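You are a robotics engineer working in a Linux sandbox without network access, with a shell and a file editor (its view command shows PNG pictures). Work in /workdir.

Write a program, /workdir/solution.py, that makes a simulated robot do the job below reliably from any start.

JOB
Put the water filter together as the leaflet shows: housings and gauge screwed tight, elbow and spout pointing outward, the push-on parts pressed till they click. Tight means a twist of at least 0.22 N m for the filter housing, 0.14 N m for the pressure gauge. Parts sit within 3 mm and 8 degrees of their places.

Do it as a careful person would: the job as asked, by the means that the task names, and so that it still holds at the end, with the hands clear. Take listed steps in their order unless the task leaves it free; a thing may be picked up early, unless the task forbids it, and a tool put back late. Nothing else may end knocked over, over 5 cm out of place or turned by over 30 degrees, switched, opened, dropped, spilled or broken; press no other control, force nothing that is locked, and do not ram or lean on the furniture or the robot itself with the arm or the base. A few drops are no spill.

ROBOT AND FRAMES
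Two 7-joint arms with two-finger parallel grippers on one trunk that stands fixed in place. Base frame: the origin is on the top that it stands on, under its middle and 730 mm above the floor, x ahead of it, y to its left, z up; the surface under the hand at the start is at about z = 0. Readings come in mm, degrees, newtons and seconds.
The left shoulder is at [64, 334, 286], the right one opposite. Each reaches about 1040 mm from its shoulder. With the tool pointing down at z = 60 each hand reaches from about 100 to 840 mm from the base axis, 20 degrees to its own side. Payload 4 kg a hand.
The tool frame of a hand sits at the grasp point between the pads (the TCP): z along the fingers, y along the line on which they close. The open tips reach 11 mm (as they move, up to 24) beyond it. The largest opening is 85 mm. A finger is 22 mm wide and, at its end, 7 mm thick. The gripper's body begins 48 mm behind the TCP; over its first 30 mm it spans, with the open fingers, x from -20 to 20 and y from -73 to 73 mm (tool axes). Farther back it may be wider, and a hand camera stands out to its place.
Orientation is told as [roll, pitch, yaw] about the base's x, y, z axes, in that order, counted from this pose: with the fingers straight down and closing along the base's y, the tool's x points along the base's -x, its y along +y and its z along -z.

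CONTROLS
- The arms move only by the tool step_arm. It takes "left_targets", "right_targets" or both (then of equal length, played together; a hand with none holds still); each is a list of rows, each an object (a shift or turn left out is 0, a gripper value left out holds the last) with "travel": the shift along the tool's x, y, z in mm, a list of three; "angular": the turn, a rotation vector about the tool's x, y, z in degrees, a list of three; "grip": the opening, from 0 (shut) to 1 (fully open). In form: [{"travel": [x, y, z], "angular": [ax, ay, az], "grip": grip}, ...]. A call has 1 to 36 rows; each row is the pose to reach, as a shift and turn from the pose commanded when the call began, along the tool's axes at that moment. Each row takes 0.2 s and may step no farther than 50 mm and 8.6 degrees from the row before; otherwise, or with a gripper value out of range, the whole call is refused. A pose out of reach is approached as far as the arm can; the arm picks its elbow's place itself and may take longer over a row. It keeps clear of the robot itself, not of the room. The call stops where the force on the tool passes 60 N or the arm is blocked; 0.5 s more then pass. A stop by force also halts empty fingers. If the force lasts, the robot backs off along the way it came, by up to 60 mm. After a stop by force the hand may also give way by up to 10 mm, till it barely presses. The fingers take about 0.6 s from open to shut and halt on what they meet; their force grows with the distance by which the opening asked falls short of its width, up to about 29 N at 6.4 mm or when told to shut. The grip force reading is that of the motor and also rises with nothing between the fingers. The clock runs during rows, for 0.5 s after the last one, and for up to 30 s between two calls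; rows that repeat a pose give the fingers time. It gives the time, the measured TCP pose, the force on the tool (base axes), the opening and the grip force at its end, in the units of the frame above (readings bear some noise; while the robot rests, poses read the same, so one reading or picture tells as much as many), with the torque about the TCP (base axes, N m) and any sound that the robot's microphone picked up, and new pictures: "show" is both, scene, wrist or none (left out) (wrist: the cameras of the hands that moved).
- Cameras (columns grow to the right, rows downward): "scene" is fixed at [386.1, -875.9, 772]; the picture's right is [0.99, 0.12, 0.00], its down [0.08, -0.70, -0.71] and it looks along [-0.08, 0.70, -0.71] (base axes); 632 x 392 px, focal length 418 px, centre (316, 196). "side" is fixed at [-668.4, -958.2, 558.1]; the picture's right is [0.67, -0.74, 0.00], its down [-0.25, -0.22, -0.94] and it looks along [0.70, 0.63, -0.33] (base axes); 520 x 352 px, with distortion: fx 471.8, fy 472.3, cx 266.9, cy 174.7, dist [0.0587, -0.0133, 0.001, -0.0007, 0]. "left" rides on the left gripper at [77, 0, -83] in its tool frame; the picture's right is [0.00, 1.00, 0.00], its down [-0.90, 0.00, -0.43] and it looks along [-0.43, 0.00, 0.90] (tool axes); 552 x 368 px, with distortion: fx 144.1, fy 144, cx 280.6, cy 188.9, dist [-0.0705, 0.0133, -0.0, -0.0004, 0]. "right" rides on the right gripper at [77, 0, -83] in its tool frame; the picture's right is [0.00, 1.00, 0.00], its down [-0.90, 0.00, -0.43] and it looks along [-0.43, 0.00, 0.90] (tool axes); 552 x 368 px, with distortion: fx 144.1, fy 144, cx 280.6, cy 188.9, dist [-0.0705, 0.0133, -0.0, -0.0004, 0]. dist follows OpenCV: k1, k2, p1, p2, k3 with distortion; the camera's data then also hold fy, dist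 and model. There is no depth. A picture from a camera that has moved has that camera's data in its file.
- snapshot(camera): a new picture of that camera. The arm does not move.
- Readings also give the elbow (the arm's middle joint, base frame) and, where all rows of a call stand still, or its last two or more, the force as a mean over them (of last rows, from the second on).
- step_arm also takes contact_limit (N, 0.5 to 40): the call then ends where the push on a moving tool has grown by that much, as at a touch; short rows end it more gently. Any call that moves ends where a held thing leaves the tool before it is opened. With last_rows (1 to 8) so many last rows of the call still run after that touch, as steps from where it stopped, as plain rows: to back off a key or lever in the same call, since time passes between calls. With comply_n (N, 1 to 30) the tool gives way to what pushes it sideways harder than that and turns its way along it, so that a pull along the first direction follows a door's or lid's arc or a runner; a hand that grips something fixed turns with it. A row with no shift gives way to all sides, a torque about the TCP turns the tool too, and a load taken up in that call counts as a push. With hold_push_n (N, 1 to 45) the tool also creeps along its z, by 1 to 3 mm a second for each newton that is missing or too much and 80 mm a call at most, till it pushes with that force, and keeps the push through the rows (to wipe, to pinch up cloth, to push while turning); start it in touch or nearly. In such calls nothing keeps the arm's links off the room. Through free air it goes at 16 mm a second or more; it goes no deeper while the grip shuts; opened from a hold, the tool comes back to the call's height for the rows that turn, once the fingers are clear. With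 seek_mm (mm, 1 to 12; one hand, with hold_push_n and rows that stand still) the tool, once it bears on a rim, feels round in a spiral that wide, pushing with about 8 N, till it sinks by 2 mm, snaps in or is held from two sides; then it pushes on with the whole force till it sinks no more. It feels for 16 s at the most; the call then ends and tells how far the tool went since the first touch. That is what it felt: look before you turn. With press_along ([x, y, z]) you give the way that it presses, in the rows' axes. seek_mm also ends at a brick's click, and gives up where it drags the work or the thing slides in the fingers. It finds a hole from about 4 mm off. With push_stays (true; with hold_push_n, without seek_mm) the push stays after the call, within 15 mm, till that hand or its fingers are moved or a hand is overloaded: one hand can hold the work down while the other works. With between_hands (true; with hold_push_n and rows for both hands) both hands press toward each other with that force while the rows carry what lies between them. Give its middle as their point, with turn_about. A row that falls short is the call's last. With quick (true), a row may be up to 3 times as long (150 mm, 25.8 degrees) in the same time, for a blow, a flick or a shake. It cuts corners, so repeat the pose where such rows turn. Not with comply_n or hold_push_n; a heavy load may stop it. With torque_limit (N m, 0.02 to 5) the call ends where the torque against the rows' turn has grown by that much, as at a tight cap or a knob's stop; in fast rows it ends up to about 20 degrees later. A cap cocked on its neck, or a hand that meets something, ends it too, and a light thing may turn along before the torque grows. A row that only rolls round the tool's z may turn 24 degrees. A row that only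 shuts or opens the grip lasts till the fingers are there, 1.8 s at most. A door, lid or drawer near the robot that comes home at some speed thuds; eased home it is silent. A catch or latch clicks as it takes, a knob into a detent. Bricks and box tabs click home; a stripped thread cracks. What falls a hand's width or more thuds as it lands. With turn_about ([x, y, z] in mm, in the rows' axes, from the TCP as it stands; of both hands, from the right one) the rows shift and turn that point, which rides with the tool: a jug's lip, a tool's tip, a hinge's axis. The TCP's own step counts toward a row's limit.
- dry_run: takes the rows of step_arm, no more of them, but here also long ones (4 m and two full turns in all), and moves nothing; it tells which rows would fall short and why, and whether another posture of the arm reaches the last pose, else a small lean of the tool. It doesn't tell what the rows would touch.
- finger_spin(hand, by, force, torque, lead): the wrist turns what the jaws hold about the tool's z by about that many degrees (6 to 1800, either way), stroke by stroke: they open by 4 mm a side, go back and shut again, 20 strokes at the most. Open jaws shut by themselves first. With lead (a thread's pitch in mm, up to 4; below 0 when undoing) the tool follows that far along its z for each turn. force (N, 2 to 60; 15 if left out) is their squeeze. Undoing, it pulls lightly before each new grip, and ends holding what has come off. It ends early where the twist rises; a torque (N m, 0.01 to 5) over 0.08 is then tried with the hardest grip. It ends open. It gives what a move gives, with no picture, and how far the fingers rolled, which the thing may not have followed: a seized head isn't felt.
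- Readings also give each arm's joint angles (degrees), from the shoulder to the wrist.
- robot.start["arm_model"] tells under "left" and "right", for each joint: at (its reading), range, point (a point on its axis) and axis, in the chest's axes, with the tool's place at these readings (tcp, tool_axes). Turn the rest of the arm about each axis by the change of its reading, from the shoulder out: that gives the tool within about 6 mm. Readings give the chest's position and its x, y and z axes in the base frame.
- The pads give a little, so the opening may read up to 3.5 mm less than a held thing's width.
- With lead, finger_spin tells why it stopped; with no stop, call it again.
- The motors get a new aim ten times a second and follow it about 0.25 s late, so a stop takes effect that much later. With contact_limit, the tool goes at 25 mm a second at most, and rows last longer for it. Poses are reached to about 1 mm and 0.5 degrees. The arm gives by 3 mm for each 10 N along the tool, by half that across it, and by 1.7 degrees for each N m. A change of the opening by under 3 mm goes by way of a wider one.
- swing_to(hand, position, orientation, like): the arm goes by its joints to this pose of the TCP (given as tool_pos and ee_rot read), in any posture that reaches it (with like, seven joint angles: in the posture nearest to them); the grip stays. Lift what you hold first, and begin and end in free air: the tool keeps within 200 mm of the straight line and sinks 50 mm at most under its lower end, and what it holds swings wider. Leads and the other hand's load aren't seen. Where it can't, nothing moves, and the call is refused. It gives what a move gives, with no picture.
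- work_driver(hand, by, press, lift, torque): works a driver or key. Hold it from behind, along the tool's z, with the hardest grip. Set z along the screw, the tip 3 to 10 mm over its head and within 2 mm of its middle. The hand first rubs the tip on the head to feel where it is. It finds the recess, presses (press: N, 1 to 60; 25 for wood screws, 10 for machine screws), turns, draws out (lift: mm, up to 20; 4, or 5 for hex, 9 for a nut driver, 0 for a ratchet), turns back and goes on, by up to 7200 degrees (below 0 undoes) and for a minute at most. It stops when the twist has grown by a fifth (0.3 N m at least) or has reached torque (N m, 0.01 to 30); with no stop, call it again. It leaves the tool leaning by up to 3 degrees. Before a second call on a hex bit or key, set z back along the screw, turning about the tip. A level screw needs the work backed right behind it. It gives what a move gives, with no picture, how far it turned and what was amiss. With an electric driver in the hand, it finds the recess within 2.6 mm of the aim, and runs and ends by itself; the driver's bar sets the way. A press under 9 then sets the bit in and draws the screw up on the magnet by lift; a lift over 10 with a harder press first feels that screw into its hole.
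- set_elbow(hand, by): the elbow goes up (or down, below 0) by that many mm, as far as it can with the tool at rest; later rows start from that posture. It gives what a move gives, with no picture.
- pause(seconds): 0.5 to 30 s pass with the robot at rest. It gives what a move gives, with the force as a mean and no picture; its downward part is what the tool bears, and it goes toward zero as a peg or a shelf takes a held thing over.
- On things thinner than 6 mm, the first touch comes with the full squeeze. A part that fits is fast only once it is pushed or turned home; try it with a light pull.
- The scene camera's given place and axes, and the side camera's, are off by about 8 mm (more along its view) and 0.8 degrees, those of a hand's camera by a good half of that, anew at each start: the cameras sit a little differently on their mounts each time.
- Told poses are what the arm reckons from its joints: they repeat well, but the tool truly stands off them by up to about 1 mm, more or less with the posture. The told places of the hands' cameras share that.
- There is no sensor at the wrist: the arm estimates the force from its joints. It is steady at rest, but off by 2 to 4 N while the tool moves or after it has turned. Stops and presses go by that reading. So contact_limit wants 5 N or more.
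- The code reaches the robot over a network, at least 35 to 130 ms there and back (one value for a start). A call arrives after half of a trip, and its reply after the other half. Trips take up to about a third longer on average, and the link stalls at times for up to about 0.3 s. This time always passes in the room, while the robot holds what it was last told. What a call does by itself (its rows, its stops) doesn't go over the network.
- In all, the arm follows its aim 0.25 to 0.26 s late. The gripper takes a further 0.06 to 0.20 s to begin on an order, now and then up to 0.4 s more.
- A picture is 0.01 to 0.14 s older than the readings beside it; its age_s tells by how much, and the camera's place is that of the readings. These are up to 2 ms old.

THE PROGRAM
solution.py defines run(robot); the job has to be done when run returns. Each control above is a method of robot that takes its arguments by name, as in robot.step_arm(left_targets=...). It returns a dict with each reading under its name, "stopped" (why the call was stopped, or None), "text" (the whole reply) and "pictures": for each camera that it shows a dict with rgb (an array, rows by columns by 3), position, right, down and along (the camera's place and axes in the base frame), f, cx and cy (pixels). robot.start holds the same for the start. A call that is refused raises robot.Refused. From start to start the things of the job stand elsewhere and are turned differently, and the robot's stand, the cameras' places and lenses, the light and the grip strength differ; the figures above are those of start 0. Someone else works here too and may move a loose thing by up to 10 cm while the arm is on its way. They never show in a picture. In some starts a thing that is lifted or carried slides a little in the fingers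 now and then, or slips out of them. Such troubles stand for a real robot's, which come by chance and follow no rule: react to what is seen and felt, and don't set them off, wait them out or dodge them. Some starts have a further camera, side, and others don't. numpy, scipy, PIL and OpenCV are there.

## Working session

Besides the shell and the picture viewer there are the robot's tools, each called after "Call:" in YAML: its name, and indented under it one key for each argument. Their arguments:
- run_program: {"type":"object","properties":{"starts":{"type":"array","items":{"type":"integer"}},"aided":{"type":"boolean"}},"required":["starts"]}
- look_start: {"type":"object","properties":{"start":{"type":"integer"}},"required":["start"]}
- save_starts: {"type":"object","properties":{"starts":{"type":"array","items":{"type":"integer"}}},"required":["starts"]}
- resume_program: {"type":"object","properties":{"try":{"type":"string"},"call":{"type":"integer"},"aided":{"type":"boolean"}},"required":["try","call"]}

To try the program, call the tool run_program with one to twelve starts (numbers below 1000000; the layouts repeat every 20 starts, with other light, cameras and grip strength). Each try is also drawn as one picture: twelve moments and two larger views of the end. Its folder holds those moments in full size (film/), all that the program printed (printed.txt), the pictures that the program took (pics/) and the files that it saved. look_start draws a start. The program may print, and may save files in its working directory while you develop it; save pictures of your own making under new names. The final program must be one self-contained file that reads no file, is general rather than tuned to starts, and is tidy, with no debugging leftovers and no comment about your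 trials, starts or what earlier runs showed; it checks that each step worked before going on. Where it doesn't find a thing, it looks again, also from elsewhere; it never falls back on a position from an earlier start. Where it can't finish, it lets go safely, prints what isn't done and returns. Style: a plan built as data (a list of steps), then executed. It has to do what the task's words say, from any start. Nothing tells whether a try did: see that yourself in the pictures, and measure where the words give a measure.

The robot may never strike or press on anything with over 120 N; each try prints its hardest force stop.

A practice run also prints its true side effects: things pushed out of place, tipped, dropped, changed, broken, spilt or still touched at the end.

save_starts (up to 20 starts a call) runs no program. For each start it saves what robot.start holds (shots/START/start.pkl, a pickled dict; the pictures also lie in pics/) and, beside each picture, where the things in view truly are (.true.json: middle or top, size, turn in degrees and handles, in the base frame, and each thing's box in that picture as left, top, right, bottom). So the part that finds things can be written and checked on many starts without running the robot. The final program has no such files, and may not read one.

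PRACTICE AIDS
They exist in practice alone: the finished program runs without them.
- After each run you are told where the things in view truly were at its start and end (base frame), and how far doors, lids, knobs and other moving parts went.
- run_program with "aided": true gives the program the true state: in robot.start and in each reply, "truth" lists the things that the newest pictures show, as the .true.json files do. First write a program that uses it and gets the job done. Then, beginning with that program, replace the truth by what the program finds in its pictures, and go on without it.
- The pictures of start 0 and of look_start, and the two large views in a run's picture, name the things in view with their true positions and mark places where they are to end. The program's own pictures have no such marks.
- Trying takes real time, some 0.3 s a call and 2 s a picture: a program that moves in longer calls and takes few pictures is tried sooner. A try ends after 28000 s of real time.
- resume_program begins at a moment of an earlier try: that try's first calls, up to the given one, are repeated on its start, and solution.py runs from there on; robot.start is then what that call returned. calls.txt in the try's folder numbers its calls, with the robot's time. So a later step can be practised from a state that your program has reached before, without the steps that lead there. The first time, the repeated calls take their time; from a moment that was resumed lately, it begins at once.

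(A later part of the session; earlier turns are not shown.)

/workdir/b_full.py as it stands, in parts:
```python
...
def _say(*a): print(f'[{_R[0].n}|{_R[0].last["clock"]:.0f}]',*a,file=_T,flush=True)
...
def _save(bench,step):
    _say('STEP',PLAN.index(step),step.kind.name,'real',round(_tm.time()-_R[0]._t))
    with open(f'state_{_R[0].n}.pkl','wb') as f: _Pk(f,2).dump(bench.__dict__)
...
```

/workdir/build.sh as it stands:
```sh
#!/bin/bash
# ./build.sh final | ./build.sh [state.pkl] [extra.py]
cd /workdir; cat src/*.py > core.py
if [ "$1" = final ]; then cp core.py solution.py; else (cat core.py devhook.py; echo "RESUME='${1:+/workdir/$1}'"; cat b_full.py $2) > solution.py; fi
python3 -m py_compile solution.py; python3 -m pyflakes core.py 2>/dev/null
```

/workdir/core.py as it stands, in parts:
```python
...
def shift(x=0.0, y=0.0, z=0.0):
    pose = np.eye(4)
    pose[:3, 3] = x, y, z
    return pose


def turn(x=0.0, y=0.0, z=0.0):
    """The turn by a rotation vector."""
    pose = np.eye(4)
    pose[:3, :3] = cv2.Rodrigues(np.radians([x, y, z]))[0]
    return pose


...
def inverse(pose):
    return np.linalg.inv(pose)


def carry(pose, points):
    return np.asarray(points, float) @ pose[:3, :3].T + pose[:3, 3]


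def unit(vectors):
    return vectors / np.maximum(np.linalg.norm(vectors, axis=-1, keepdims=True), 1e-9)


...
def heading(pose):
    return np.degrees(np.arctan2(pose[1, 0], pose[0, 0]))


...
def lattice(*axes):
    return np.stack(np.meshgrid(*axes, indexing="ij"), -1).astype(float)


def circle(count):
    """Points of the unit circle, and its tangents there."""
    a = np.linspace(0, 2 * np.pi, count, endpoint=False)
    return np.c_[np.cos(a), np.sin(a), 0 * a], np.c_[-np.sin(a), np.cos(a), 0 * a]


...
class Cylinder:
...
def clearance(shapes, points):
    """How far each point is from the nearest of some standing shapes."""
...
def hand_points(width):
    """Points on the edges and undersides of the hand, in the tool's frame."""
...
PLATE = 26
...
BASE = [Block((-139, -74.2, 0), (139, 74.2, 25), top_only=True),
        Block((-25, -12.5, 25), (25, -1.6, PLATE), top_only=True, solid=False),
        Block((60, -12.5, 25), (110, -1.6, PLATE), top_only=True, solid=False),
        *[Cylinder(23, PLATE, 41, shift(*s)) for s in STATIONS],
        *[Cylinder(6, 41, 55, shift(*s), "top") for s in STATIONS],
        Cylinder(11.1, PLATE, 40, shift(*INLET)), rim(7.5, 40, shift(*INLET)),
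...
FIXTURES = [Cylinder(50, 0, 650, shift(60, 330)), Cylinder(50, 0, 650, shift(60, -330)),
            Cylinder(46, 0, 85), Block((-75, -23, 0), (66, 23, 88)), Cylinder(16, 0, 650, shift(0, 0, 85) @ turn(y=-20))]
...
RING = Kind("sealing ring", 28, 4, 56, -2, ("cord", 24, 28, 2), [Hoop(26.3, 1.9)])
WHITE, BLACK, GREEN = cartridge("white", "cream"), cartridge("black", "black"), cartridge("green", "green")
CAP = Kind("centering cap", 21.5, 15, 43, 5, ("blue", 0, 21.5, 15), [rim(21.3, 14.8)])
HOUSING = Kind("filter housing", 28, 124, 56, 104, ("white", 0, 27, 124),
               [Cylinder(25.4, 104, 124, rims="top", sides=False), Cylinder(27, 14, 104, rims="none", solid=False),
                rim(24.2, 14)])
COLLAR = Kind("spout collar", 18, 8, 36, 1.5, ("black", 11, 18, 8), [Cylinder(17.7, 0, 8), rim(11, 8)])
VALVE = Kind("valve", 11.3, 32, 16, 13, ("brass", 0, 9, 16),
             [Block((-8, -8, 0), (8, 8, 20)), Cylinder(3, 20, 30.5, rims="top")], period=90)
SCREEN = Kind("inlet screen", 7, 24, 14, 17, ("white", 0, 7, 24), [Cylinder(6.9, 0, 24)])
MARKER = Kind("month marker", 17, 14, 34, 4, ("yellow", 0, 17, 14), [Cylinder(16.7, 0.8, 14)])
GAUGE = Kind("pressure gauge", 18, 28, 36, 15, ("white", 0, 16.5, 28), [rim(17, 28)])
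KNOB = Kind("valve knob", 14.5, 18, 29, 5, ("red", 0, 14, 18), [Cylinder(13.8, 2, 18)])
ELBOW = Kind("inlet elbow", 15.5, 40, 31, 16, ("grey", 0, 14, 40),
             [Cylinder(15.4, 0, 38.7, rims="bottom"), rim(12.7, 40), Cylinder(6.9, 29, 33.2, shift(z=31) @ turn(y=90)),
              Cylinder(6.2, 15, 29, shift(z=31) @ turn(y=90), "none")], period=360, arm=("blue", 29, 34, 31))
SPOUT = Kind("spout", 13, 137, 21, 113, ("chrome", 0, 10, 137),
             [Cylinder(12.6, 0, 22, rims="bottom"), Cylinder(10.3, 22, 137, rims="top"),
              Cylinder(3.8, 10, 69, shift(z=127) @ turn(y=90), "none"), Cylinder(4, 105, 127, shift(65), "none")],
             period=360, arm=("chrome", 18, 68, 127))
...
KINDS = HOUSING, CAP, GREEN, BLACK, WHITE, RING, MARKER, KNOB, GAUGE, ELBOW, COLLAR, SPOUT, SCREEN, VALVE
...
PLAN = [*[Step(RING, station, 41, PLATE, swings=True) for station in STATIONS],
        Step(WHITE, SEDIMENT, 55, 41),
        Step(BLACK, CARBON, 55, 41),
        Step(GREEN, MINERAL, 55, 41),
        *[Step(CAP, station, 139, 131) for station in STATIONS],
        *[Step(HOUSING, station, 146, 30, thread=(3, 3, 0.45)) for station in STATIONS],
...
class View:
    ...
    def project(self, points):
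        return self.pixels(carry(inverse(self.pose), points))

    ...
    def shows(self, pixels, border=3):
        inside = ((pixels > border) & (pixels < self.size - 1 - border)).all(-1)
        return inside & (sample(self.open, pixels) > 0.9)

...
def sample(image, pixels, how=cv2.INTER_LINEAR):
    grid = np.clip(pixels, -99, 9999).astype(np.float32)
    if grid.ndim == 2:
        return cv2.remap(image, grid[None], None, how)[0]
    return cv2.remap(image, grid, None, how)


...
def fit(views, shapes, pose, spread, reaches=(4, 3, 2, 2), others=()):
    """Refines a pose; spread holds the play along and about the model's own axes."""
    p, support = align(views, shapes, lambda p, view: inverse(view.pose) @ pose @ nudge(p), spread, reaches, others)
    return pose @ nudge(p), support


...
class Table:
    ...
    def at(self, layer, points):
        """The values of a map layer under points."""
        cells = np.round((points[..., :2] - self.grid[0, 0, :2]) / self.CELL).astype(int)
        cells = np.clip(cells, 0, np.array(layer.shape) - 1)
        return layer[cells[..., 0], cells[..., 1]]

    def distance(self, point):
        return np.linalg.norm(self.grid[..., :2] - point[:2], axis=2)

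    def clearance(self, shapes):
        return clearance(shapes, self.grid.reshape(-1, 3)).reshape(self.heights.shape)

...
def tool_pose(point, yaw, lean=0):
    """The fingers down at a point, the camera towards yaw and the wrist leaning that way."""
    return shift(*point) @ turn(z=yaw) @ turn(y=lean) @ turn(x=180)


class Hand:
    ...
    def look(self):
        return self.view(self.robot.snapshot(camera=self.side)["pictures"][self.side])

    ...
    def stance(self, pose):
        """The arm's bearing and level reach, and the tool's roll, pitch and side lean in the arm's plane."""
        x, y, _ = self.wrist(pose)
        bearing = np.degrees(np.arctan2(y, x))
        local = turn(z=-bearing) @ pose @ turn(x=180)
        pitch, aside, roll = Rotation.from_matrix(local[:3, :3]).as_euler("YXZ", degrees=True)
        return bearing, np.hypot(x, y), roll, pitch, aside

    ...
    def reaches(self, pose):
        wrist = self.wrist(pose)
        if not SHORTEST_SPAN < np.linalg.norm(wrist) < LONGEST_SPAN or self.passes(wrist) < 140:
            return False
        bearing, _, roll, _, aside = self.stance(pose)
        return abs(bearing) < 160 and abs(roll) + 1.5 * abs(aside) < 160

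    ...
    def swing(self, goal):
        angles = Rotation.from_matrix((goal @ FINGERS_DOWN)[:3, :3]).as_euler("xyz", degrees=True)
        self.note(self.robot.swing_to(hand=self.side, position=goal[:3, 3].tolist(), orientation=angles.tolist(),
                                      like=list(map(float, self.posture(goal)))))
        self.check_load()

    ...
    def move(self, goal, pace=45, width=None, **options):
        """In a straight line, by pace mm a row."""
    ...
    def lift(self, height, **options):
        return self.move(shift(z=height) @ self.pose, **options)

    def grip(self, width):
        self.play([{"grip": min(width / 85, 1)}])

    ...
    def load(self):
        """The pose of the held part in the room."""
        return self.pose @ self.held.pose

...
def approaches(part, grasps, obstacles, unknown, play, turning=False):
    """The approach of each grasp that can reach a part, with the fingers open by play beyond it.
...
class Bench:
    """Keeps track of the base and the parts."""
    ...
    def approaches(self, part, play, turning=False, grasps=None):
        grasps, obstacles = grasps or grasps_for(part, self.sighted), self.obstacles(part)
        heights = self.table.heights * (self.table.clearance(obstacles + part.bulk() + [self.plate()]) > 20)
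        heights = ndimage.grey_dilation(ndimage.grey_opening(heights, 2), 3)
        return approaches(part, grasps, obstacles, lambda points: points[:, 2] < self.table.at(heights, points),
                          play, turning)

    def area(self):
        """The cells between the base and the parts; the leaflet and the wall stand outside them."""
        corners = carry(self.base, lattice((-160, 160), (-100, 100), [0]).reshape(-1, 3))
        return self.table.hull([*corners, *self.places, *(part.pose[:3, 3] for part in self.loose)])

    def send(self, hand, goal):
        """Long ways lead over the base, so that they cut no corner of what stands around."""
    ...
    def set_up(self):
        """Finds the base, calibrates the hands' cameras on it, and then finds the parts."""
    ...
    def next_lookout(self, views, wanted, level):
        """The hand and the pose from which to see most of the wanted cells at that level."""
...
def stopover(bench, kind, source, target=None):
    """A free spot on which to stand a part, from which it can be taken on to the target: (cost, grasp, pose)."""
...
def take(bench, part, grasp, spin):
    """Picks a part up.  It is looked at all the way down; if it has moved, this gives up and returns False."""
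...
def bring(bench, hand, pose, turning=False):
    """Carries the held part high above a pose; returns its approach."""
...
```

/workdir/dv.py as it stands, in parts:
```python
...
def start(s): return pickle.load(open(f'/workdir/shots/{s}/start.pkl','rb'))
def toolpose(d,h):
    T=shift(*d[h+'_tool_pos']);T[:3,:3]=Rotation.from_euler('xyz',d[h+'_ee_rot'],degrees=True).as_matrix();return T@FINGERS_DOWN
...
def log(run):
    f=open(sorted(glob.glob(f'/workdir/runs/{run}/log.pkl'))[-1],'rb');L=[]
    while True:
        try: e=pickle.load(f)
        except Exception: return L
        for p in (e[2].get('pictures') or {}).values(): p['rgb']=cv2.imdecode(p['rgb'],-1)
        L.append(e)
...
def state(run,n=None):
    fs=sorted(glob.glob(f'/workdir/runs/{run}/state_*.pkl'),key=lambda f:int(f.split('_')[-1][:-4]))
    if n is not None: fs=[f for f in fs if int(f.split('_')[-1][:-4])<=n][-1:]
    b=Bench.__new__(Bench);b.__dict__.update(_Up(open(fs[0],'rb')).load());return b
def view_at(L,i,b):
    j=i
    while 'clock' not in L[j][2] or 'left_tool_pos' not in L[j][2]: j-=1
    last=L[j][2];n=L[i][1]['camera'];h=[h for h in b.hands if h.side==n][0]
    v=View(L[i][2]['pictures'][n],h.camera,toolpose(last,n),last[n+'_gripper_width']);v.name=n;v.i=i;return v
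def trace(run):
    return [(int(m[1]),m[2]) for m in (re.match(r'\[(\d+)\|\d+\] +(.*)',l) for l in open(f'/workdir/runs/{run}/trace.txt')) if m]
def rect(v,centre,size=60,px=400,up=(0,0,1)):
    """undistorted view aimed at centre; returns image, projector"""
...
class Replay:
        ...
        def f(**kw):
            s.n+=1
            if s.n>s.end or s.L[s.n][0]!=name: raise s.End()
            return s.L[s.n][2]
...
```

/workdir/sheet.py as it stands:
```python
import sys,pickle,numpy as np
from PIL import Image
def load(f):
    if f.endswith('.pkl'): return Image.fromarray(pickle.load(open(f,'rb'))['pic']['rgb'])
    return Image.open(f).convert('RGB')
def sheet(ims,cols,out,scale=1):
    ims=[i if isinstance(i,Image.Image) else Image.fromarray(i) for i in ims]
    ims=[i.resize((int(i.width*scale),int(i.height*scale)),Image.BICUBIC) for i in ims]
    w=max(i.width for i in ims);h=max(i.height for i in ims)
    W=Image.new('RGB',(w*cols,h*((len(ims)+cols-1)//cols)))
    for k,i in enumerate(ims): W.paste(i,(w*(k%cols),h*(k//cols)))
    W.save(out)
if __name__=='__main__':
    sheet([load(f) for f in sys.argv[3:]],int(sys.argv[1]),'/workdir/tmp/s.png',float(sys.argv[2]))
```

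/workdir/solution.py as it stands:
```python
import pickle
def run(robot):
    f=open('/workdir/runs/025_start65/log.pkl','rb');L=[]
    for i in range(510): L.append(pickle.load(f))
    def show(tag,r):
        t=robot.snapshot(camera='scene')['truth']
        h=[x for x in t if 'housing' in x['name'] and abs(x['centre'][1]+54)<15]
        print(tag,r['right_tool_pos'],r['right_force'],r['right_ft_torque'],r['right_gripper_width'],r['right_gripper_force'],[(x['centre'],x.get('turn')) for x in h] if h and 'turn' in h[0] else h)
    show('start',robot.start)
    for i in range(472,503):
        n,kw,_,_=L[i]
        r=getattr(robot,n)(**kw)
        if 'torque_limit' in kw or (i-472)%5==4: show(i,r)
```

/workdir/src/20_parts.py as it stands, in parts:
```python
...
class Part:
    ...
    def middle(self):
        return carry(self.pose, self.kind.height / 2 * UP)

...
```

View /workdir/tmp/a.png

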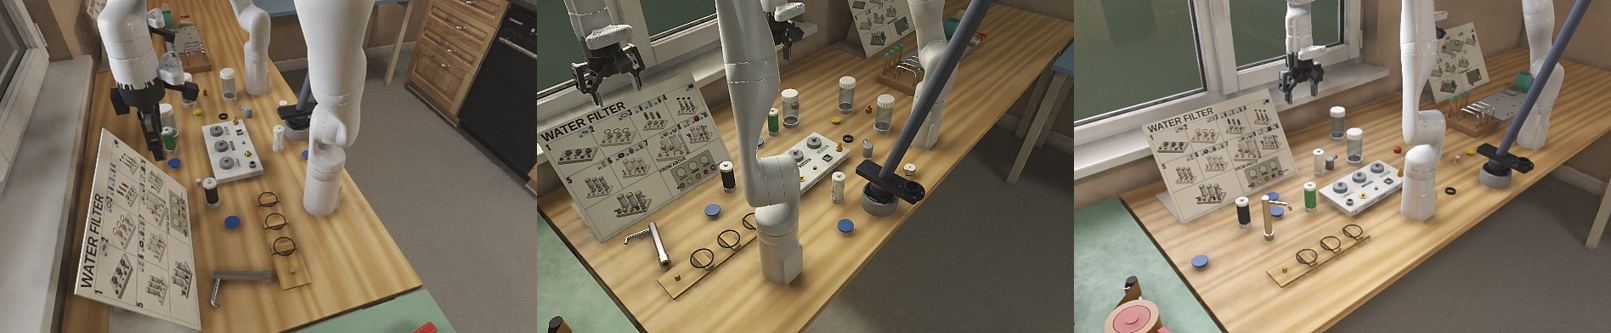

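```bash
cd /workdir; cat > slips.py <<'E'
from dv import *
import os
tot=0
for d in sorted(sum([glob.glob(f'runs/{a}*') for a in sys.argv[1:]],[])):
    run=os.path.basename(d)
    try: T=trace(run)
    except Exception: continue
    picks=0;L=None;out=[]
    for n,s in T:
        if s.startswith('on '): picks+=1
        if s.startswith('CHOOSE'): cur=s
        if 'not in the fingers' in s:
            L=L or log(run);h='left' if 'left' in cur else 'right';name=s.split('the ')[1].split(' is')[0]
            j=n
            while not(L[j][0]=='snapshot'): j-=1
            fin=set()
            for e in L[n+3:n+40]:
                for t in e[2].get('truth') or []:
                    if t['name']==name and t['tilt']>5: fin={(tuple(t['centre']),t['tilt'])}
            out.append(f"\n    pick{picks} {name} call+{n-j} {L[n][0]} dt {L[n][2]['clock']-L[j+1][2]['clock']:.1f} from {L[j+1][2][h+'_tool_pos']} at {L[n][2][h+'_tool_pos']} {L[n][2].get('heard')} -> {fin}")
    tot+=picks
    print(run[:3]+'_'+run[9:],picks,*out[:1],end='\n' if out else '; ')
print(tot)
E
python3 slips.py 01 02; python3 - <<'E'
from dv import *
sheet([start(s)['pictures']['scene']['rgb'] for s in (8,0)],2,'tmp/a.png',1)
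E
```

```text
010_40 0; 010_41 0; 011_40 0; 012_40 0; 013_40 0; 014_40 0; 015_40 0; 016_40 0; 017_40 1; 018_40 1; 019_40 5; 020_40 1; 021_40 0; 022_42 10; 022_43 10 
    pick4 black cartridge call+2 step_arm dt 1.8 from [364.7, -7.7, 93.4] at [365.0, -7.5, 272.5] None -> set()
022_44 10; 022_45 10; 022_46 10; 022_47 2; 022_52 10; 022_53 0; 022_54 10; 022_55 10; 022_57 10; 022_61 10; 023_43 6; 023_48 6; 023_49 7; 023_50 6; 023_51 3 
    pick3 sealing ring call+1 step_arm dt 0.0 from [283.5, 149.1, 50.9] at [283.5, 149.1, 50.9] None -> {((303.0, 137.0, 43.0), 34)}
023_53 4 
    pick4 black cartridge call+4 swing_to dt 5.5 from [104.9, 567.6, 93.2] at [265.9, 488.4, 286.1] None -> {((330.0, 515.0, 18.0), 90)}
023_56 5 
    pick5 green cartridge call+2 step_arm dt 2.1 from [339.0, 875.8, 93.2] at [338.7, 876.1, 271.4] None -> {((271.0, 881.0, 23.0), 85)}
023_58 6; 023_59 5; 023_65 6; 023_67 6; 023_72 3 
    pick3 sealing ring call+1 step_arm dt 0.0 from [278.9, 402.9, 52.6] at [278.9, 402.9, 52.6] None -> {((290.0, 387.0, 39.0), 22)}
024_50 2; 024_51 3; 024_65 3; 025_44 12; 025_50 11 
    pick11 filter housing call+3 swing_to dt 4.5 from [26.9, -504.7, 125.2] at [167.8, -566.9, 317.8] thud -> {((161.0, -658.0, 28.0), 90)}
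025_58 8 
    pick6 centering cap call+3 swing_to dt 4.1 from [321.1, 658.4, 27.2] at [273.1, 452.1, 205.0] thud -> {((256.0, 502.0, 234.0), 180)}
025_65 20 
    pick11 filter housing call+2 step_arm dt 1.9 from [187.2, -295.8, 124.9] at [188.1, -295.5, 303.5] None -> set()
025_67 20; 025_72 13; 265
```

View /workdir/tmp/a.png

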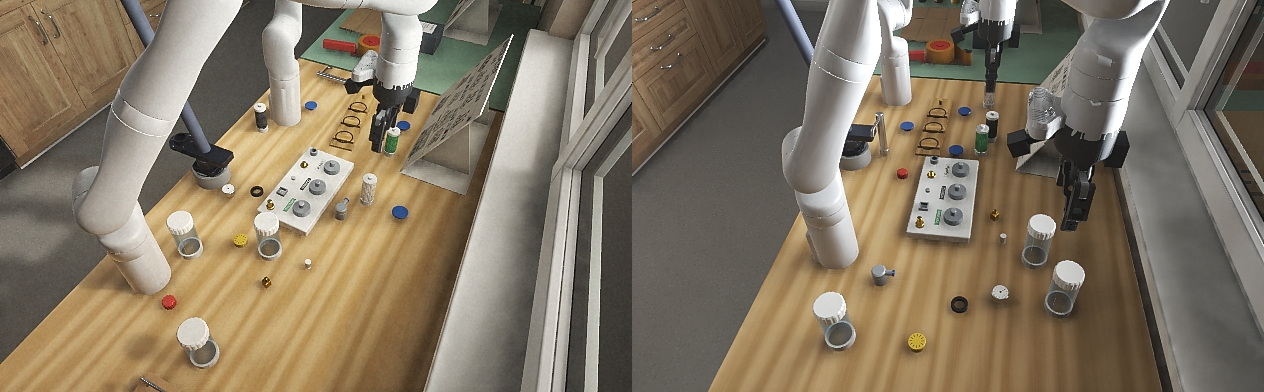

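```bash
cd /workdir; cat > t.py <<'E'
from dv import *
best={}
for run in ('025_start67','025_start65','025_start72','025_start44','025_start58'):
    L=log(run);fs=sorted(int(f.split('_')[-1][:-4]) for f in glob.glob(f'runs/{run}/state_*'))
    for n0,n1 in zip(fs,fs[1:]):
        b=state(run,n0)
        for i in range(n0,n1):
            if L[i][0]=='snapshot' and L[i][1]['camera']!='scene':
                pic=L[i][2]['pictures'][L[i][1]['camera']];e=np.array(pic['position'])
                if e[2]>140: continue
                v=None
                for p in b.loose:
                    r=e-p.middle();d=np.linalg.norm(r);el=np.degrees(np.arcsin(r[2]/d));c=d+8*el
                    if c<best.get(p.kind,(1e9,))[0]:
                        v=v or view_at(L,i,b)
                        if v.shows(v.project(p.middle()+circle(6)[0]*20),8).all(): best[p.kind]=(c,v,p,el,d)
ims=[]
for k in (CAP,GAUGE,VALVE,KNOB,MARKER,SCREEN,ELBOW,COLLAR):
    c,v,p,el,d=best[k];print(k.name,round(el),round(d));ims.append(rect(v,p.middle(),70,350)[0])
sheet(ims,4,'tmp/a.png')
E
python3 t.py
```

```text
centering cap 27 189
pressure gauge 22 289
valve 18 347
valve knob 19 357
month marker 40 128
inlet screen 39 127
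inlet elbow 22 224
spout collar 40 155
```

View /workdir/tmp/a.png

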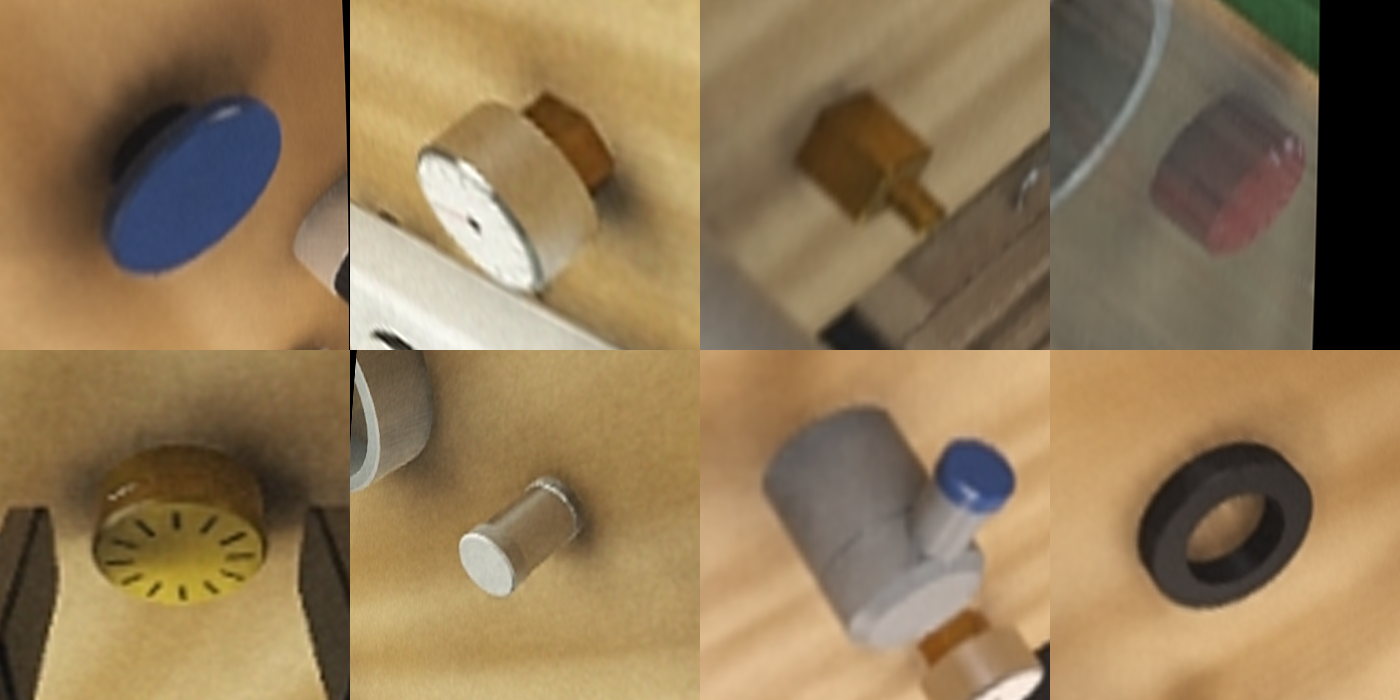

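```bash
cd /workdir; cat > x_drop.py <<'E'
def _run(robot):
    bench=Bench(robot);bench.set_up()
    rng=np.random.default_rng(int(abs(bench.base[1,3])))
    for kind in [CAP,GAUGE,VALVE,SCREEN,KNOB,MARKER,ELBOW,CAP,(WHITE,BLACK,GREEN)[rng.integers(3)],HOUSING,SPOUT]:
        try:
            part=[p for p in bench.loose if p.kind is kind][0];src=bench.approaches(part,16)
            c,g,pose=stopover(bench,kind,src)
            if not take(bench,part,g,src[g].spin): continue
            h=g.hand;bring(bench,h,pose);top=h.pose;b=h.stance(top)[0];pitch=rng.uniform(75,105)
            opts=[tool_pose((*pose[:2,3],190+max(0,330*np.sin(np.radians(pitch-90)))),b+d,-pitch) for d in (0,25,-25,50,-50,75,-75)]
            opts=[o for o in opts if h.reaches(o) and clearance(FIXTURES,carry(o,hand_points(40))).min()>30 and bench.table.at(bench.area(),carry(o,[(0,0,-300)]))[0]]
            if opts: h.swing(opts[0])
            else: h.move(shift(z=30)@h.pose@turn(y=60)) 
            h.held=None;h.grip(85);robot.pause(seconds=3);h.lift(40);h.swing(shift(z=20)@top)
            V=[h.look()];n=[robot.n]
            for i in range(2):
                hh,p=bench.next_lookout(V,np.clip((250-bench.table.distance(pose[:3,3]))/250,0,1),0);bench.send(hh,p);V.append(hh.look());n.append(robot.n)
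            _say('DROP',KINDS.index(kind),*pose[:2,3],*n,len(opts));_save(bench,PLAN[3])
            bench.rack.append(Cylinder(40,0,1,pose))
        except Exception as e:
            _say('ERR',_tb.format_exc()[-200:])
            for h in bench.hands: h.held=None;h.grip(85)
E
./build.sh "" x_drop.py
cat > t2.py <<'E'
from dv import *
import os
rows=[]
for d in sorted(glob.glob('runs/02[2-5]_*')):
    run=os.path.basename(d)
    try: T=trace(run)
    except Exception: continue
    L=None;cur=''
    for n,s in T:
        if s.startswith('CHOOSE'): cur=s;first=True
        if 'sealing' not in cur: continue
        if s.startswith('follow True'): ng=n
        if s.startswith('base'): nb=n
        if s.startswith('press 7') and first:
            first=False;L=L or log(run);b=state(run,n);step=PLAN[int(cur.split()[1])]
            z0,z=[float(re.findall(r'-?\d+\.?\d*',x)[-1]) for x in (s.split('->')[0],s.split('->')[1].split(']')[0])]
            v=view_at(L,nb,b);g=view_at(L,ng,b);h=v.name
            P=np.array(re.findall(r'-?\d+\.?\d*',cur.split('[')[1])[:3],float)
            pose,_=fit([g],RING.shapes,shift(*P),(4,4,0,0,0,0));firm=inverse(g.holder)@pose@turn(z=heading(g.holder));firm[1,3]=0
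            base,_=fit([v],BASE,b.base,(3,3,0,0,0,1))
            loc=[Cylinder(23,PLATE,41),Cylinder(6,41,55,rims='top')]
            S=[step.pose(base),fit([v],loc,step.pose(base,0),(2,2,0,0,0,0),(2,2,2))[0]]
            H=[fit([v],RING.shapes,v.holder@firm,sp)[0] for sp in ((1,.5,.1,0,0,0),(3,1,3,0,0.1,0),(3,1,3,0,3,0))]
            A=toolpose(L[nb+2][2],h)
            rows.append((z0,z,[[(lambda e:(e@unit(A[:2,0]),e@unit(A[:2,1])))((A@inverse(v.holder)@hh-ss)[:2,3]) for hh in H] for ss in S]))
pickle.dump(rows,open('tmp/ring.pkl','wb'))
z0=np.array([r[0] for r in rows]);z=np.array([r[1] for r in rows]);E=np.array([r[2] for r in rows])
ims=[]
for i in range(2):
    for j in range(3):
        im=np.full((300,300,3),255,np.uint8);cv2.circle(im,(150,150),50,(200,200,200));cv2.circle(im,(150,150),1,(0,0,0))
        for e,a,c in zip(E[:,i,j],z0,z): cv2.circle(im,(int(150+50*e[0]),int(150+50*e[1])),3,(0,160,0) if a<33 else (255,160,0) if c<33 else (255,0,0) if c<38 else (0,0,255),-1)
        ims.append(im)
sheet(ims,3,'tmp/a.png')
E
python3 t2.py
```

```text
(no output)
```

View /workdir/tmp/a.png

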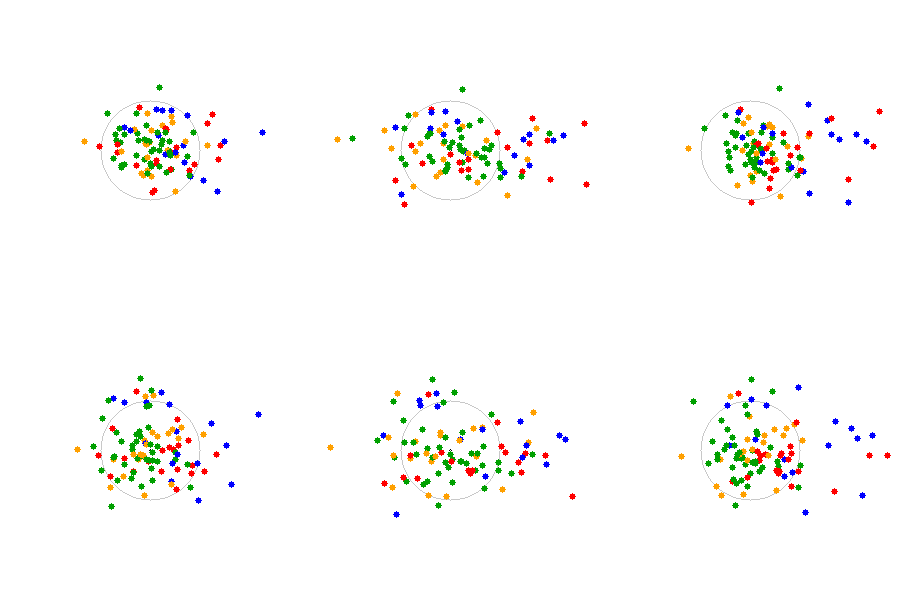

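Call:
run_program:
  starts: [42,51,57,48]
  aided: true

```text
start 42: the program ran to its end; ended at 641 s after 239 calls; force stops 0; side effects: none; picture: runs/027_start42/film.png
truly, at the start (base frame, mm): filter base middle [254.0, 132.0, 28.0], turned -88.0 degrees; sealing ring middle [227.0, 548.0, 19.0], turned 87.0 degrees; white cartridge middle [401.0, 236.0, 49.0], turned 94.0 degrees; centering cap middle [130.0, 406.0, 8.0], turned 131.0 degrees; sealing ring middle [222.0, 468.0, 19.0], turned 87.0 degrees; black cartridge middle [374.0, 483.0, 49.0], turned -86.0 degrees; centering cap middle [427.0, 322.0, 8.0], turned -2.0 degrees; sealing ring middle [217.0, 389.0, 19.0], turned 87.0 degrees; green cartridge middle [370.0, 404.0, 49.0], turned -8.0 degrees; centering cap middle [87.0, 596.0, 8.0], turned -68.0 degrees; inlet screen middle [131.0, 186.0, 12.0], turned 4.0 degrees; spout collar middle [165.0, -298.0, 4.0], turned 58.0 degrees; filter housing middle [85.0, -87.0, 62.0], turned 83.0 degrees; filter housing middle [324.0, -60.0, 62.0], turned -104.0 degrees; filter housing middle [346.0, -204.0, 62.0], turned -56.0 degrees; inlet elbow middle [490.0, 106.0, 20.0], turned 0.0 degrees
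truly, at the end (base frame, mm): filter base middle [254.0, 132.0, 28.0], turned -88.0 degrees; sealing ring middle [227.0, 548.0, 19.0], turned 87.0 degrees; white cartridge middle [404.0, 276.0, 49.0], turned 73.0 degrees; centering cap middle [425.0, 1.0, 8.0], turned -139.0 degrees; sealing ring middle [222.0, 468.0, 19.0], turned 87.0 degrees; black cartridge middle [242.0, 290.0, 18.0], turned 92.0 degrees; centering cap middle [391.0, 60.0, 8.0], turned 22.0 degrees; sealing ring middle [217.0, 389.0, 19.0], turned 87.0 degrees; green cartridge middle [370.0, 404.0, 49.0], turned -8.0 degrees; centering cap middle [87.0, 596.0, 8.0], turned -68.0 degrees; inlet screen middle [484.0, 133.0, 7.0], turned -62.0 degrees; spout collar middle [165.0, -298.0, 4.0], turned 58.0 degrees; filter housing middle [85.0, -87.0, 62.0], turned 83.0 degrees; filter housing middle [324.0, -60.0, 62.0], turned -104.0 degrees; filter housing middle [406.0, 231.0, 28.0], turned 85.0 degrees; pressure gauge middle [400.0, -95.0, 14.0], turned -123.0 degrees
REFUSED swing_to it found no way there; nothing moved {'hand': 'left', 'position': [430.0, 10.0, 207.46910879656502], 'orientation': [-179.99999999999997, 86.96553251957653, -15.646496386307684], 'like': [72.9561020372084, 62.71015484696883, 0.0, 141.03723529932242, 0.0, -119.35304607869071, 4.715526378635168]}
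  swing None [ -3.   0.  -3.  -0. -70.   5. -10.]
  swing None [  9.   0.  12.   0. -59.  22. -29.]
REFUSED swing_to it found no way there; nothing moved {'hand': 'left', 'position': [270.0, -190.0, 255.40846100804254], 'orientation': [180.0, 78.56784442818446, -68.11258030055133], 'like': [67.84926722735447, 61.31557689052889, 0.0, 139.5177656982977, 0.0, -122.2656157079977, -0.05219096778597719]}
real 622

start 51: the program ran to its end; ended at 616 s after 255 calls; force stops 0; side effects: wf housing0 is still touched; picture: runs/027_start51/film.png
truly, at the start (base frame, mm): filter base middle [255.0, 148.0, 28.0], turned -88.0 degrees; sealing ring middle [200.0, 532.0, 19.0], turned 91.0 degrees; white cartridge middle [311.0, 354.0, 49.0], turned -124.0 degrees; centering cap middle [114.0, 131.0, 8.0], turned 161.0 degrees; sealing ring middle [201.0, 452.0, 19.0], turned 91.0 degrees; black cartridge middle [441.0, 454.0, 49.0], turned -72.0 degrees; centering cap middle [422.0, 607.0, 8.0], turned -93.0 degrees; sealing ring middle [203.0, 372.0, 19.0], turned 91.0 degrees; green cartridge middle [399.0, 241.0, 49.0], turned 119.0 degrees; centering cap middle [427.0, 354.0, 8.0], turned 89.0 degrees; inlet screen middle [88.0, 71.0, 12.0], turned -83.0 degrees; spout collar middle [126.0, -156.0, 4.0], turned -143.0 degrees; filter housing middle [334.0, -62.0, 62.0], turned -93.0 degrees; filter housing middle [400.0, 135.0, 62.0], turned -110.0 degrees; filter housing middle [135.0, -52.0, 62.0], turned 83.0 degrees; inlet elbow middle [32.0, -167.0, 20.0], turned -7.0 degrees
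truly, at the end (base frame, mm): filter base middle [255.0, 148.0, 28.0], turned -88.0 degrees; sealing ring middle [200.0, 532.0, 19.0], turned 91.0 degrees; white cartridge middle [457.0, 362.0, 49.0], turned -116.0 degrees; centering cap middle [408.0, 30.0, 8.0], turned 145.0 degrees; sealing ring middle [201.0, 452.0, 19.0], turned 91.0 degrees; black cartridge middle [441.0, 454.0, 49.0], turned -72.0 degrees; centering cap middle [422.0, 607.0, 8.0], turned -93.0 degrees; sealing ring middle [203.0, 372.0, 19.0], turned 91.0 degrees; green cartridge middle [355.0, 237.0, 34.0], turned 124.0 degrees; centering cap middle [267.0, -226.0, 8.0], turned -19.0 degrees; inlet screen middle [541.0, -98.0, 12.0], turned -110.0 degrees; spout collar middle [126.0, -156.0, 4.0], turned -143.0 degrees; filter housing middle [172.0, -299.0, 27.0], turned 70.0 degrees; filter housing middle [458.0, 308.0, 28.0], turned 63.0 degrees; filter housing middle [135.0, -52.0, 62.0], turned 83.0 degrees; inlet elbow middle [271.0, 431.0, 13.0], turned -92.0 degrees
REFUSED swing_to it found no way there; nothing moved {'hand': 'right', 'position': [410.0, 30.0, 238.5695912899438], 'orientation': [180.0, 81.53642780765323, 20.184477784526734], 'like': [76.18061720748037, 61.15646791297836, 0.0, 138.6761966902206, 0.0, -124.73232849382694, 12.307504624440744]}
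REFUSED swing_to it found no way there; nothing moved {'hand': 'right', 'position': [410.0, 30.0, 212.96685781715223], 'orientation': [180.0, 86.00918592012432, 20.660517814248394], 'like': [76.34219955923464, 61.72411750179852, 0.0, 139.19275580673428, 0.0, -117.97102825150365, 5.821457322586313]}
REFUSED swing_to it found no way there; nothing moved {'hand': 'right', 'position': [410.0, 30.0, 237.41736908288792], 'orientation': [180.0, 81.73863070981608, 20.554642528378697], 'like': [75.96479284440532, 61.292555763180665, 0.0, 138.96778017430745, 0.0, -124.60688875325675, 11.770193869435365]}
  swing None [-32.  13. -42.  -1.  50.  34.  30.]
real 626

start 57: the program ran to its end; ended at 712 s after 288 calls; force stops 0; side effects: wf housing1 was dropped, not set down; wf mineral was dropped, not set down; wf gauge was dropped, not set down; wf spout was dropped, not set down; picture: runs/027_start57/film.png
truly, at the start (base frame, mm): filter base middle [238.0, 265.0, 28.0], turned -87.0 degrees; sealing ring middle [217.0, 643.0, 19.0], turned 90.0 degrees; white cartridge middle [305.0, 574.0, 49.0], turned -161.0 degrees; centering cap middle [64.0, 439.0, 8.0], turned -72.0 degrees; sealing ring middle [216.0, 563.0, 19.0], turned 90.0 degrees; black cartridge middle [425.0, 420.0, 49.0], turned -69.0 degrees; centering cap middle [131.0, 546.0, 8.0], turned 162.0 degrees; sealing ring middle [215.0, 483.0, 19.0], turned 90.0 degrees; green cartridge middle [459.0, 300.0, 49.0], turned -108.0 degrees; centering cap middle [396.0, 642.0, 8.0], turned 123.0 degrees; inlet screen middle [362.0, -130.0, 12.0], turned -38.0 degrees; spout collar middle [188.0, -182.0, 4.0], turned -88.0 degrees; filter housing middle [137.0, -69.0, 62.0],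 turned 149.0 degrees; filter housing middle [516.0, 186.0, 62.0], turned 102.0 degrees; filter housing middle [324.0, 22.0, 62.0], turned 108.0 degrees; inlet elbow middle [408.0, 218.0, 20.0], turned -105.0 degrees
truly, at the end (base frame, mm): filter base middle [238.0, 265.0, 28.0], turned -87.0 degrees; sealing ring middle [217.0, 643.0, 19.0], turned 90.0 degrees; white cartridge middle [305.0, 574.0, 49.0], turned -161.0 degrees; centering cap middle [303.0, -235.0, 8.0], turned -39.0 degrees; sealing ring middle [216.0, 563.0, 19.0], turned 90.0 degrees; black cartridge middle [425.0, 420.0, 49.0], turned -69.0 degrees; centering cap middle [436.0, 548.0, 8.0], turned 123.0 degrees; sealing ring middle [215.0, 483.0, 19.0], turned 90.0 degrees; green cartridge middle [298.0, 53.0, 18.0], turned -56.0 degrees; centering cap middle [396.0, 642.0, 8.0], turned 123.0 degrees; inlet screen middle [333.0, -160.0, 7.0], turned -55.0 degrees; spout collar middle [188.0, -182.0, 4.0], turned -88.0 degrees; filter housing middle [137.0, -69.0, 62.0], turned 149.0 degrees; filter housing middle [95.0, 128.0, 28.0], turned 10.0 degrees; filter housing middle [326.0, 17.0, 62.0], turned 106.0 degrees; inlet elbow middle [179.0, -36.0, 13.0], turned 46.0 degrees
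  swing None [-32.   1. -32.  -1.  -0.  -0.   1.]
  swing None [-30.   1. -30.  -1.   0.   0.   1.]
real 689

start 48: the program ran to its end; ended at 731 s after 275 calls; force stops 0; side effects: none; picture: runs/027_start48/film.png
truly, at the start (base frame, mm): filter base middle [269.0, 72.0, 28.0], turned -93.0 degrees; sealing ring middle [259.0, 466.0, 19.0], turned 96.0 degrees; white cartridge middle [428.0, 112.0, 49.0], turned -81.0 degrees; centering cap middle [422.0, 451.0, 8.0], turned 67.0 degrees; sealing ring middle [267.0, 386.0, 19.0], turned 96.0 degrees; black cartridge middle [18.0, 244.0, 49.0], turned -1.0 degrees; centering cap middle [525.0, 104.0, 8.0], turned 114.0 degrees; sealing ring middle [276.0, 307.0, 19.0], turned 96.0 degrees; green cartridge middle [422.0, 319.0, 49.0], turned -72.0 degrees; centering cap middle [108.0, 412.0, 8.0], turned 176.0 degrees; inlet screen middle [378.0, -143.0, 12.0], turned -24.0 degrees; spout collar middle [144.0, 6.0, 4.0], turned -171.0 degrees; filter housing middle [275.0, -145.0, 62.0], turned -58.0 degrees; filter housing middle [283.0, -421.0, 62.0], turned 52.0 degrees; filter housing middle [98.0, -228.0, 62.0], turned -28.0 degrees; inlet elbow middle [386.0, 42.0, 20.0], turned -93.0 degrees
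truly, at the end (base frame, mm): filter base middle [269.0, 72.0, 28.0], turned -93.0 degrees; sealing ring middle [258.0, 466.0, 19.0], turned 96.0 degrees; white cartridge middle [428.0, 112.0, 49.0], turned -81.0 degrees; centering cap middle [470.0, -15.0, 8.0], turned 132.0 degrees; sealing ring middle [267.0, 386.0, 19.0], turned 96.0 degrees; black cartridge middle [18.0, 244.0, 49.0], turned -1.0 degrees; centering cap middle [525.0, 104.0, 8.0], turned 114.0 degrees; sealing ring middle [275.0, 307.0, 19.0], turned 96.0 degrees; green cartridge middle [369.0, 14.0, 18.0], turned 7.0 degrees; centering cap middle [580.0, 71.0, 8.0], turned -7.0 degrees; inlet screen middle [106.0, 45.0, 7.0], turned -30.0 degrees; spout collar middle [144.0, 6.0, 4.0], turned -171.0 degrees; filter housing middle [275.0, -145.0, 62.0], turned -58.0 degrees; filter housing middle [56.0, -116.0, 28.0], turned 173.0 degrees; filter housing middle [96.0, -247.0, 62.0], turned -24.0 degrees; inlet elbow middle [406.0, 65.0, 20.0], turned -84.0 degrees
REFUSED swing_to it found no way there; nothing moved {'hand': 'left', 'position': [480.0, 10.0, 190.0], 'orientation': [1.2722218725854067e-14, 75.20025368035226, 167.77524972632634], 'like': [63.56306906843787, 44.974710322721386, 0.0, 137.01580279393943, 0.0, -69.06605193689853, -17.707266167489347]}
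REFUSED swing_to it found no way there; nothing moved {'hand': 'left', 'position': [480.0, 10.0, 190.0], 'orientation': [0.0, 78.42706633785951, 167.7220627263428], 'like': [64.15428440312117, 48.399074242445145, 0.0, 137.23227806118157, 0.0, -77.28069233045622, -14.33979296684249]}
  swing None [  8.   0.  10.   0. -51.   8.  -7.]
  swing None [-30.   1. -30.  -1.  -0.  -0.   1.]
real 754
```

```bash
cd /workdir; cat > mkdrops.py <<'E'
from dv import *
import os
D=[]
for d in sorted(glob.glob('runs/027_*')+['runs/024_start51']):
    run=os.path.basename(d);L=log(run)
    for n,s in trace(run):
        if s.startswith('DROP'):
            a=s.split();b=state(run,n);k=int(a[1]);V=[view_at(L,int(i),b) for i in a[4:7]]
            known=[p.middle() for p in b.loose if p.kind is KINDS[k]]
            tr=[(t['centre'],t['tilt']) for i in a[4:7] for t in L[int(i)][2]['truth'] if t['name']==KINDS[k].name and all(np.linalg.norm(p-t['centre'])>12 for p in known)]
            for v in V: v.image=None
            D.append(dict(run=run,n=n,k=k,at=np.array(a[2:4],float),views=V,truth=tr[-1] if tr else None))
            print(len(D)-1,run[-2:],KINDS[k].name,D[-1]['at'],D[-1]['truth'],'moving' if tr and np.abs(np.subtract(tr[0][0],tr[-1][0])).max()>2 else '')
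pickle.dump(D,open('tmp/drops.pkl','wb'))
E
python3 mkdrops.py
```

```text
0 51 white cartridge [410.  30.] ([384.0, 93.0, 18.0], 90) 
1 51 filter housing [330. 430.] ([331.0, 431.0, 62.0], 0) 
2 51 spout [290. 640.] None 
3 51 inlet elbow [480. 160.] ([599.0, 33.0, 21.0], 135) 
4 51 pressure gauge [380. 150.] None 
5 51 valve [140. 660.] None 
6 51 centering cap [240. -60.] ([286.0, -42.0, 8.0], 0) 
7 51 inlet screen [490.  70.] ([462.0, 137.0, 12.0], 180) 
8 51 valve knob [110.  80.] None 
9 51 month marker [ 270. -180.] None 
10 42 valve [390.  60.] None 
11 42 inlet screen [490.  40.] ([521.0, 63.0, 7.0], 90) 
12 42 valve knob [480. 190.] None 
13 42 inlet elbow [ 60. 150.] ([160.0, 36.0, 24.0], 90) 
14 42 centering cap [390.  60.] ([391.0, 60.0, 8.0], 0) 
15 42 black cartridge [470. 340.] ([242.0, 290.0, 18.0], 90) 
16 42 filter housing [490.  70.] ([406.0, 231.0, 28.0], 90) 
17 48 pressure gauge [380. 450.] None 
18 48 inlet screen [130.  80.] ([106.0, 45.0, 7.0], 90) 
19 48 valve knob [480.  10.] None 
20 48 month marker [ 380. -210.] None 
21 48 centering cap [500. 180.] ([580.0, 71.0, 8.0], 180) moving
22 48 green cartridge [ 430. -100.] ([369.0, 14.0, 18.0], 90) 
23 48 filter housing [110. -90.] ([96.0, -247.0, 62.0], 0) moving
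24 51 valve [220. 640.] None 
25 51 valve knob [110.  80.] None 
26 51 month marker [410.  30.] None 
27 51 inlet elbow [330. 500.] ([271.0, 431.0, 13.0], 90) 
28 51 centering cap [ 260. -180.] ([267.0, -226.0, 8.0], 180) moving
29 51 white cartridge [410. 340.] ([447.0, 341.0, 49.0], 0) 
30 51 filter housing [470. 260.] ([458.0, 308.0, 28.0], 90) moving
31 57 centering cap [410. 530.] ([439.0, 547.0, 8.0], 0) 
32 57 pressure gauge [420.  20.] None 
33 57 valve [ 440. -100.] None 
34 57 inlet screen [ 290. -190.] ([333.0, -160.0, 7.0], 90) 
35 57 valve knob [320. -80.] None 
36 57 month marker [350. 450.] None 
37 57 inlet elbow [200.  30.] ([179.0, -36.0, 13.0], 90) 
38 57 centering cap [ 220. -110.] ([436.0, 548.0, 8.0], 0) moving
39 57 green cartridge [270.  80.] ([298.0, 53.0, 18.0], 90) 
40 57 filter housing [100.  90.] ([95.0, 128.0, 28.0], 90) 
41 57 spout [430. 200.] None 
```

```bash
cd /workdir; cat > t.py <<'E'
from dv import *
D=pickle.load(open('tmp/drops.pkl','rb'))
ims=[]
for i in (2,4,5,8,9,10,12,17,19,20,24,25,26,32,33,35,36,41):
    d=D[i];v=d['views'][0]
    g=lattice(d['at'][0]+np.arange(150,-150,-1),d['at'][1]+np.arange(150,-150,-1),[10])[:,:,0]
    im=sample(v.rgb,v.project(g),cv2.INTER_CUBIC);m=v.shows(v.project(g))
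    for u in d['views'][1:]:
        k=u.shows(u.project(g))&~m;im[k]=sample(u.rgb,u.project(g),cv2.INTER_CUBIC)[k];m|=k
    cv2.putText(im,f"{i} {KINDS[d['k']].name}",(3,14),0,.5,(0,0,255),1);ims.append(im)
sheet(ims,6,'tmp/a.png')
E
python3 t.py
```

```text
(no output)
```

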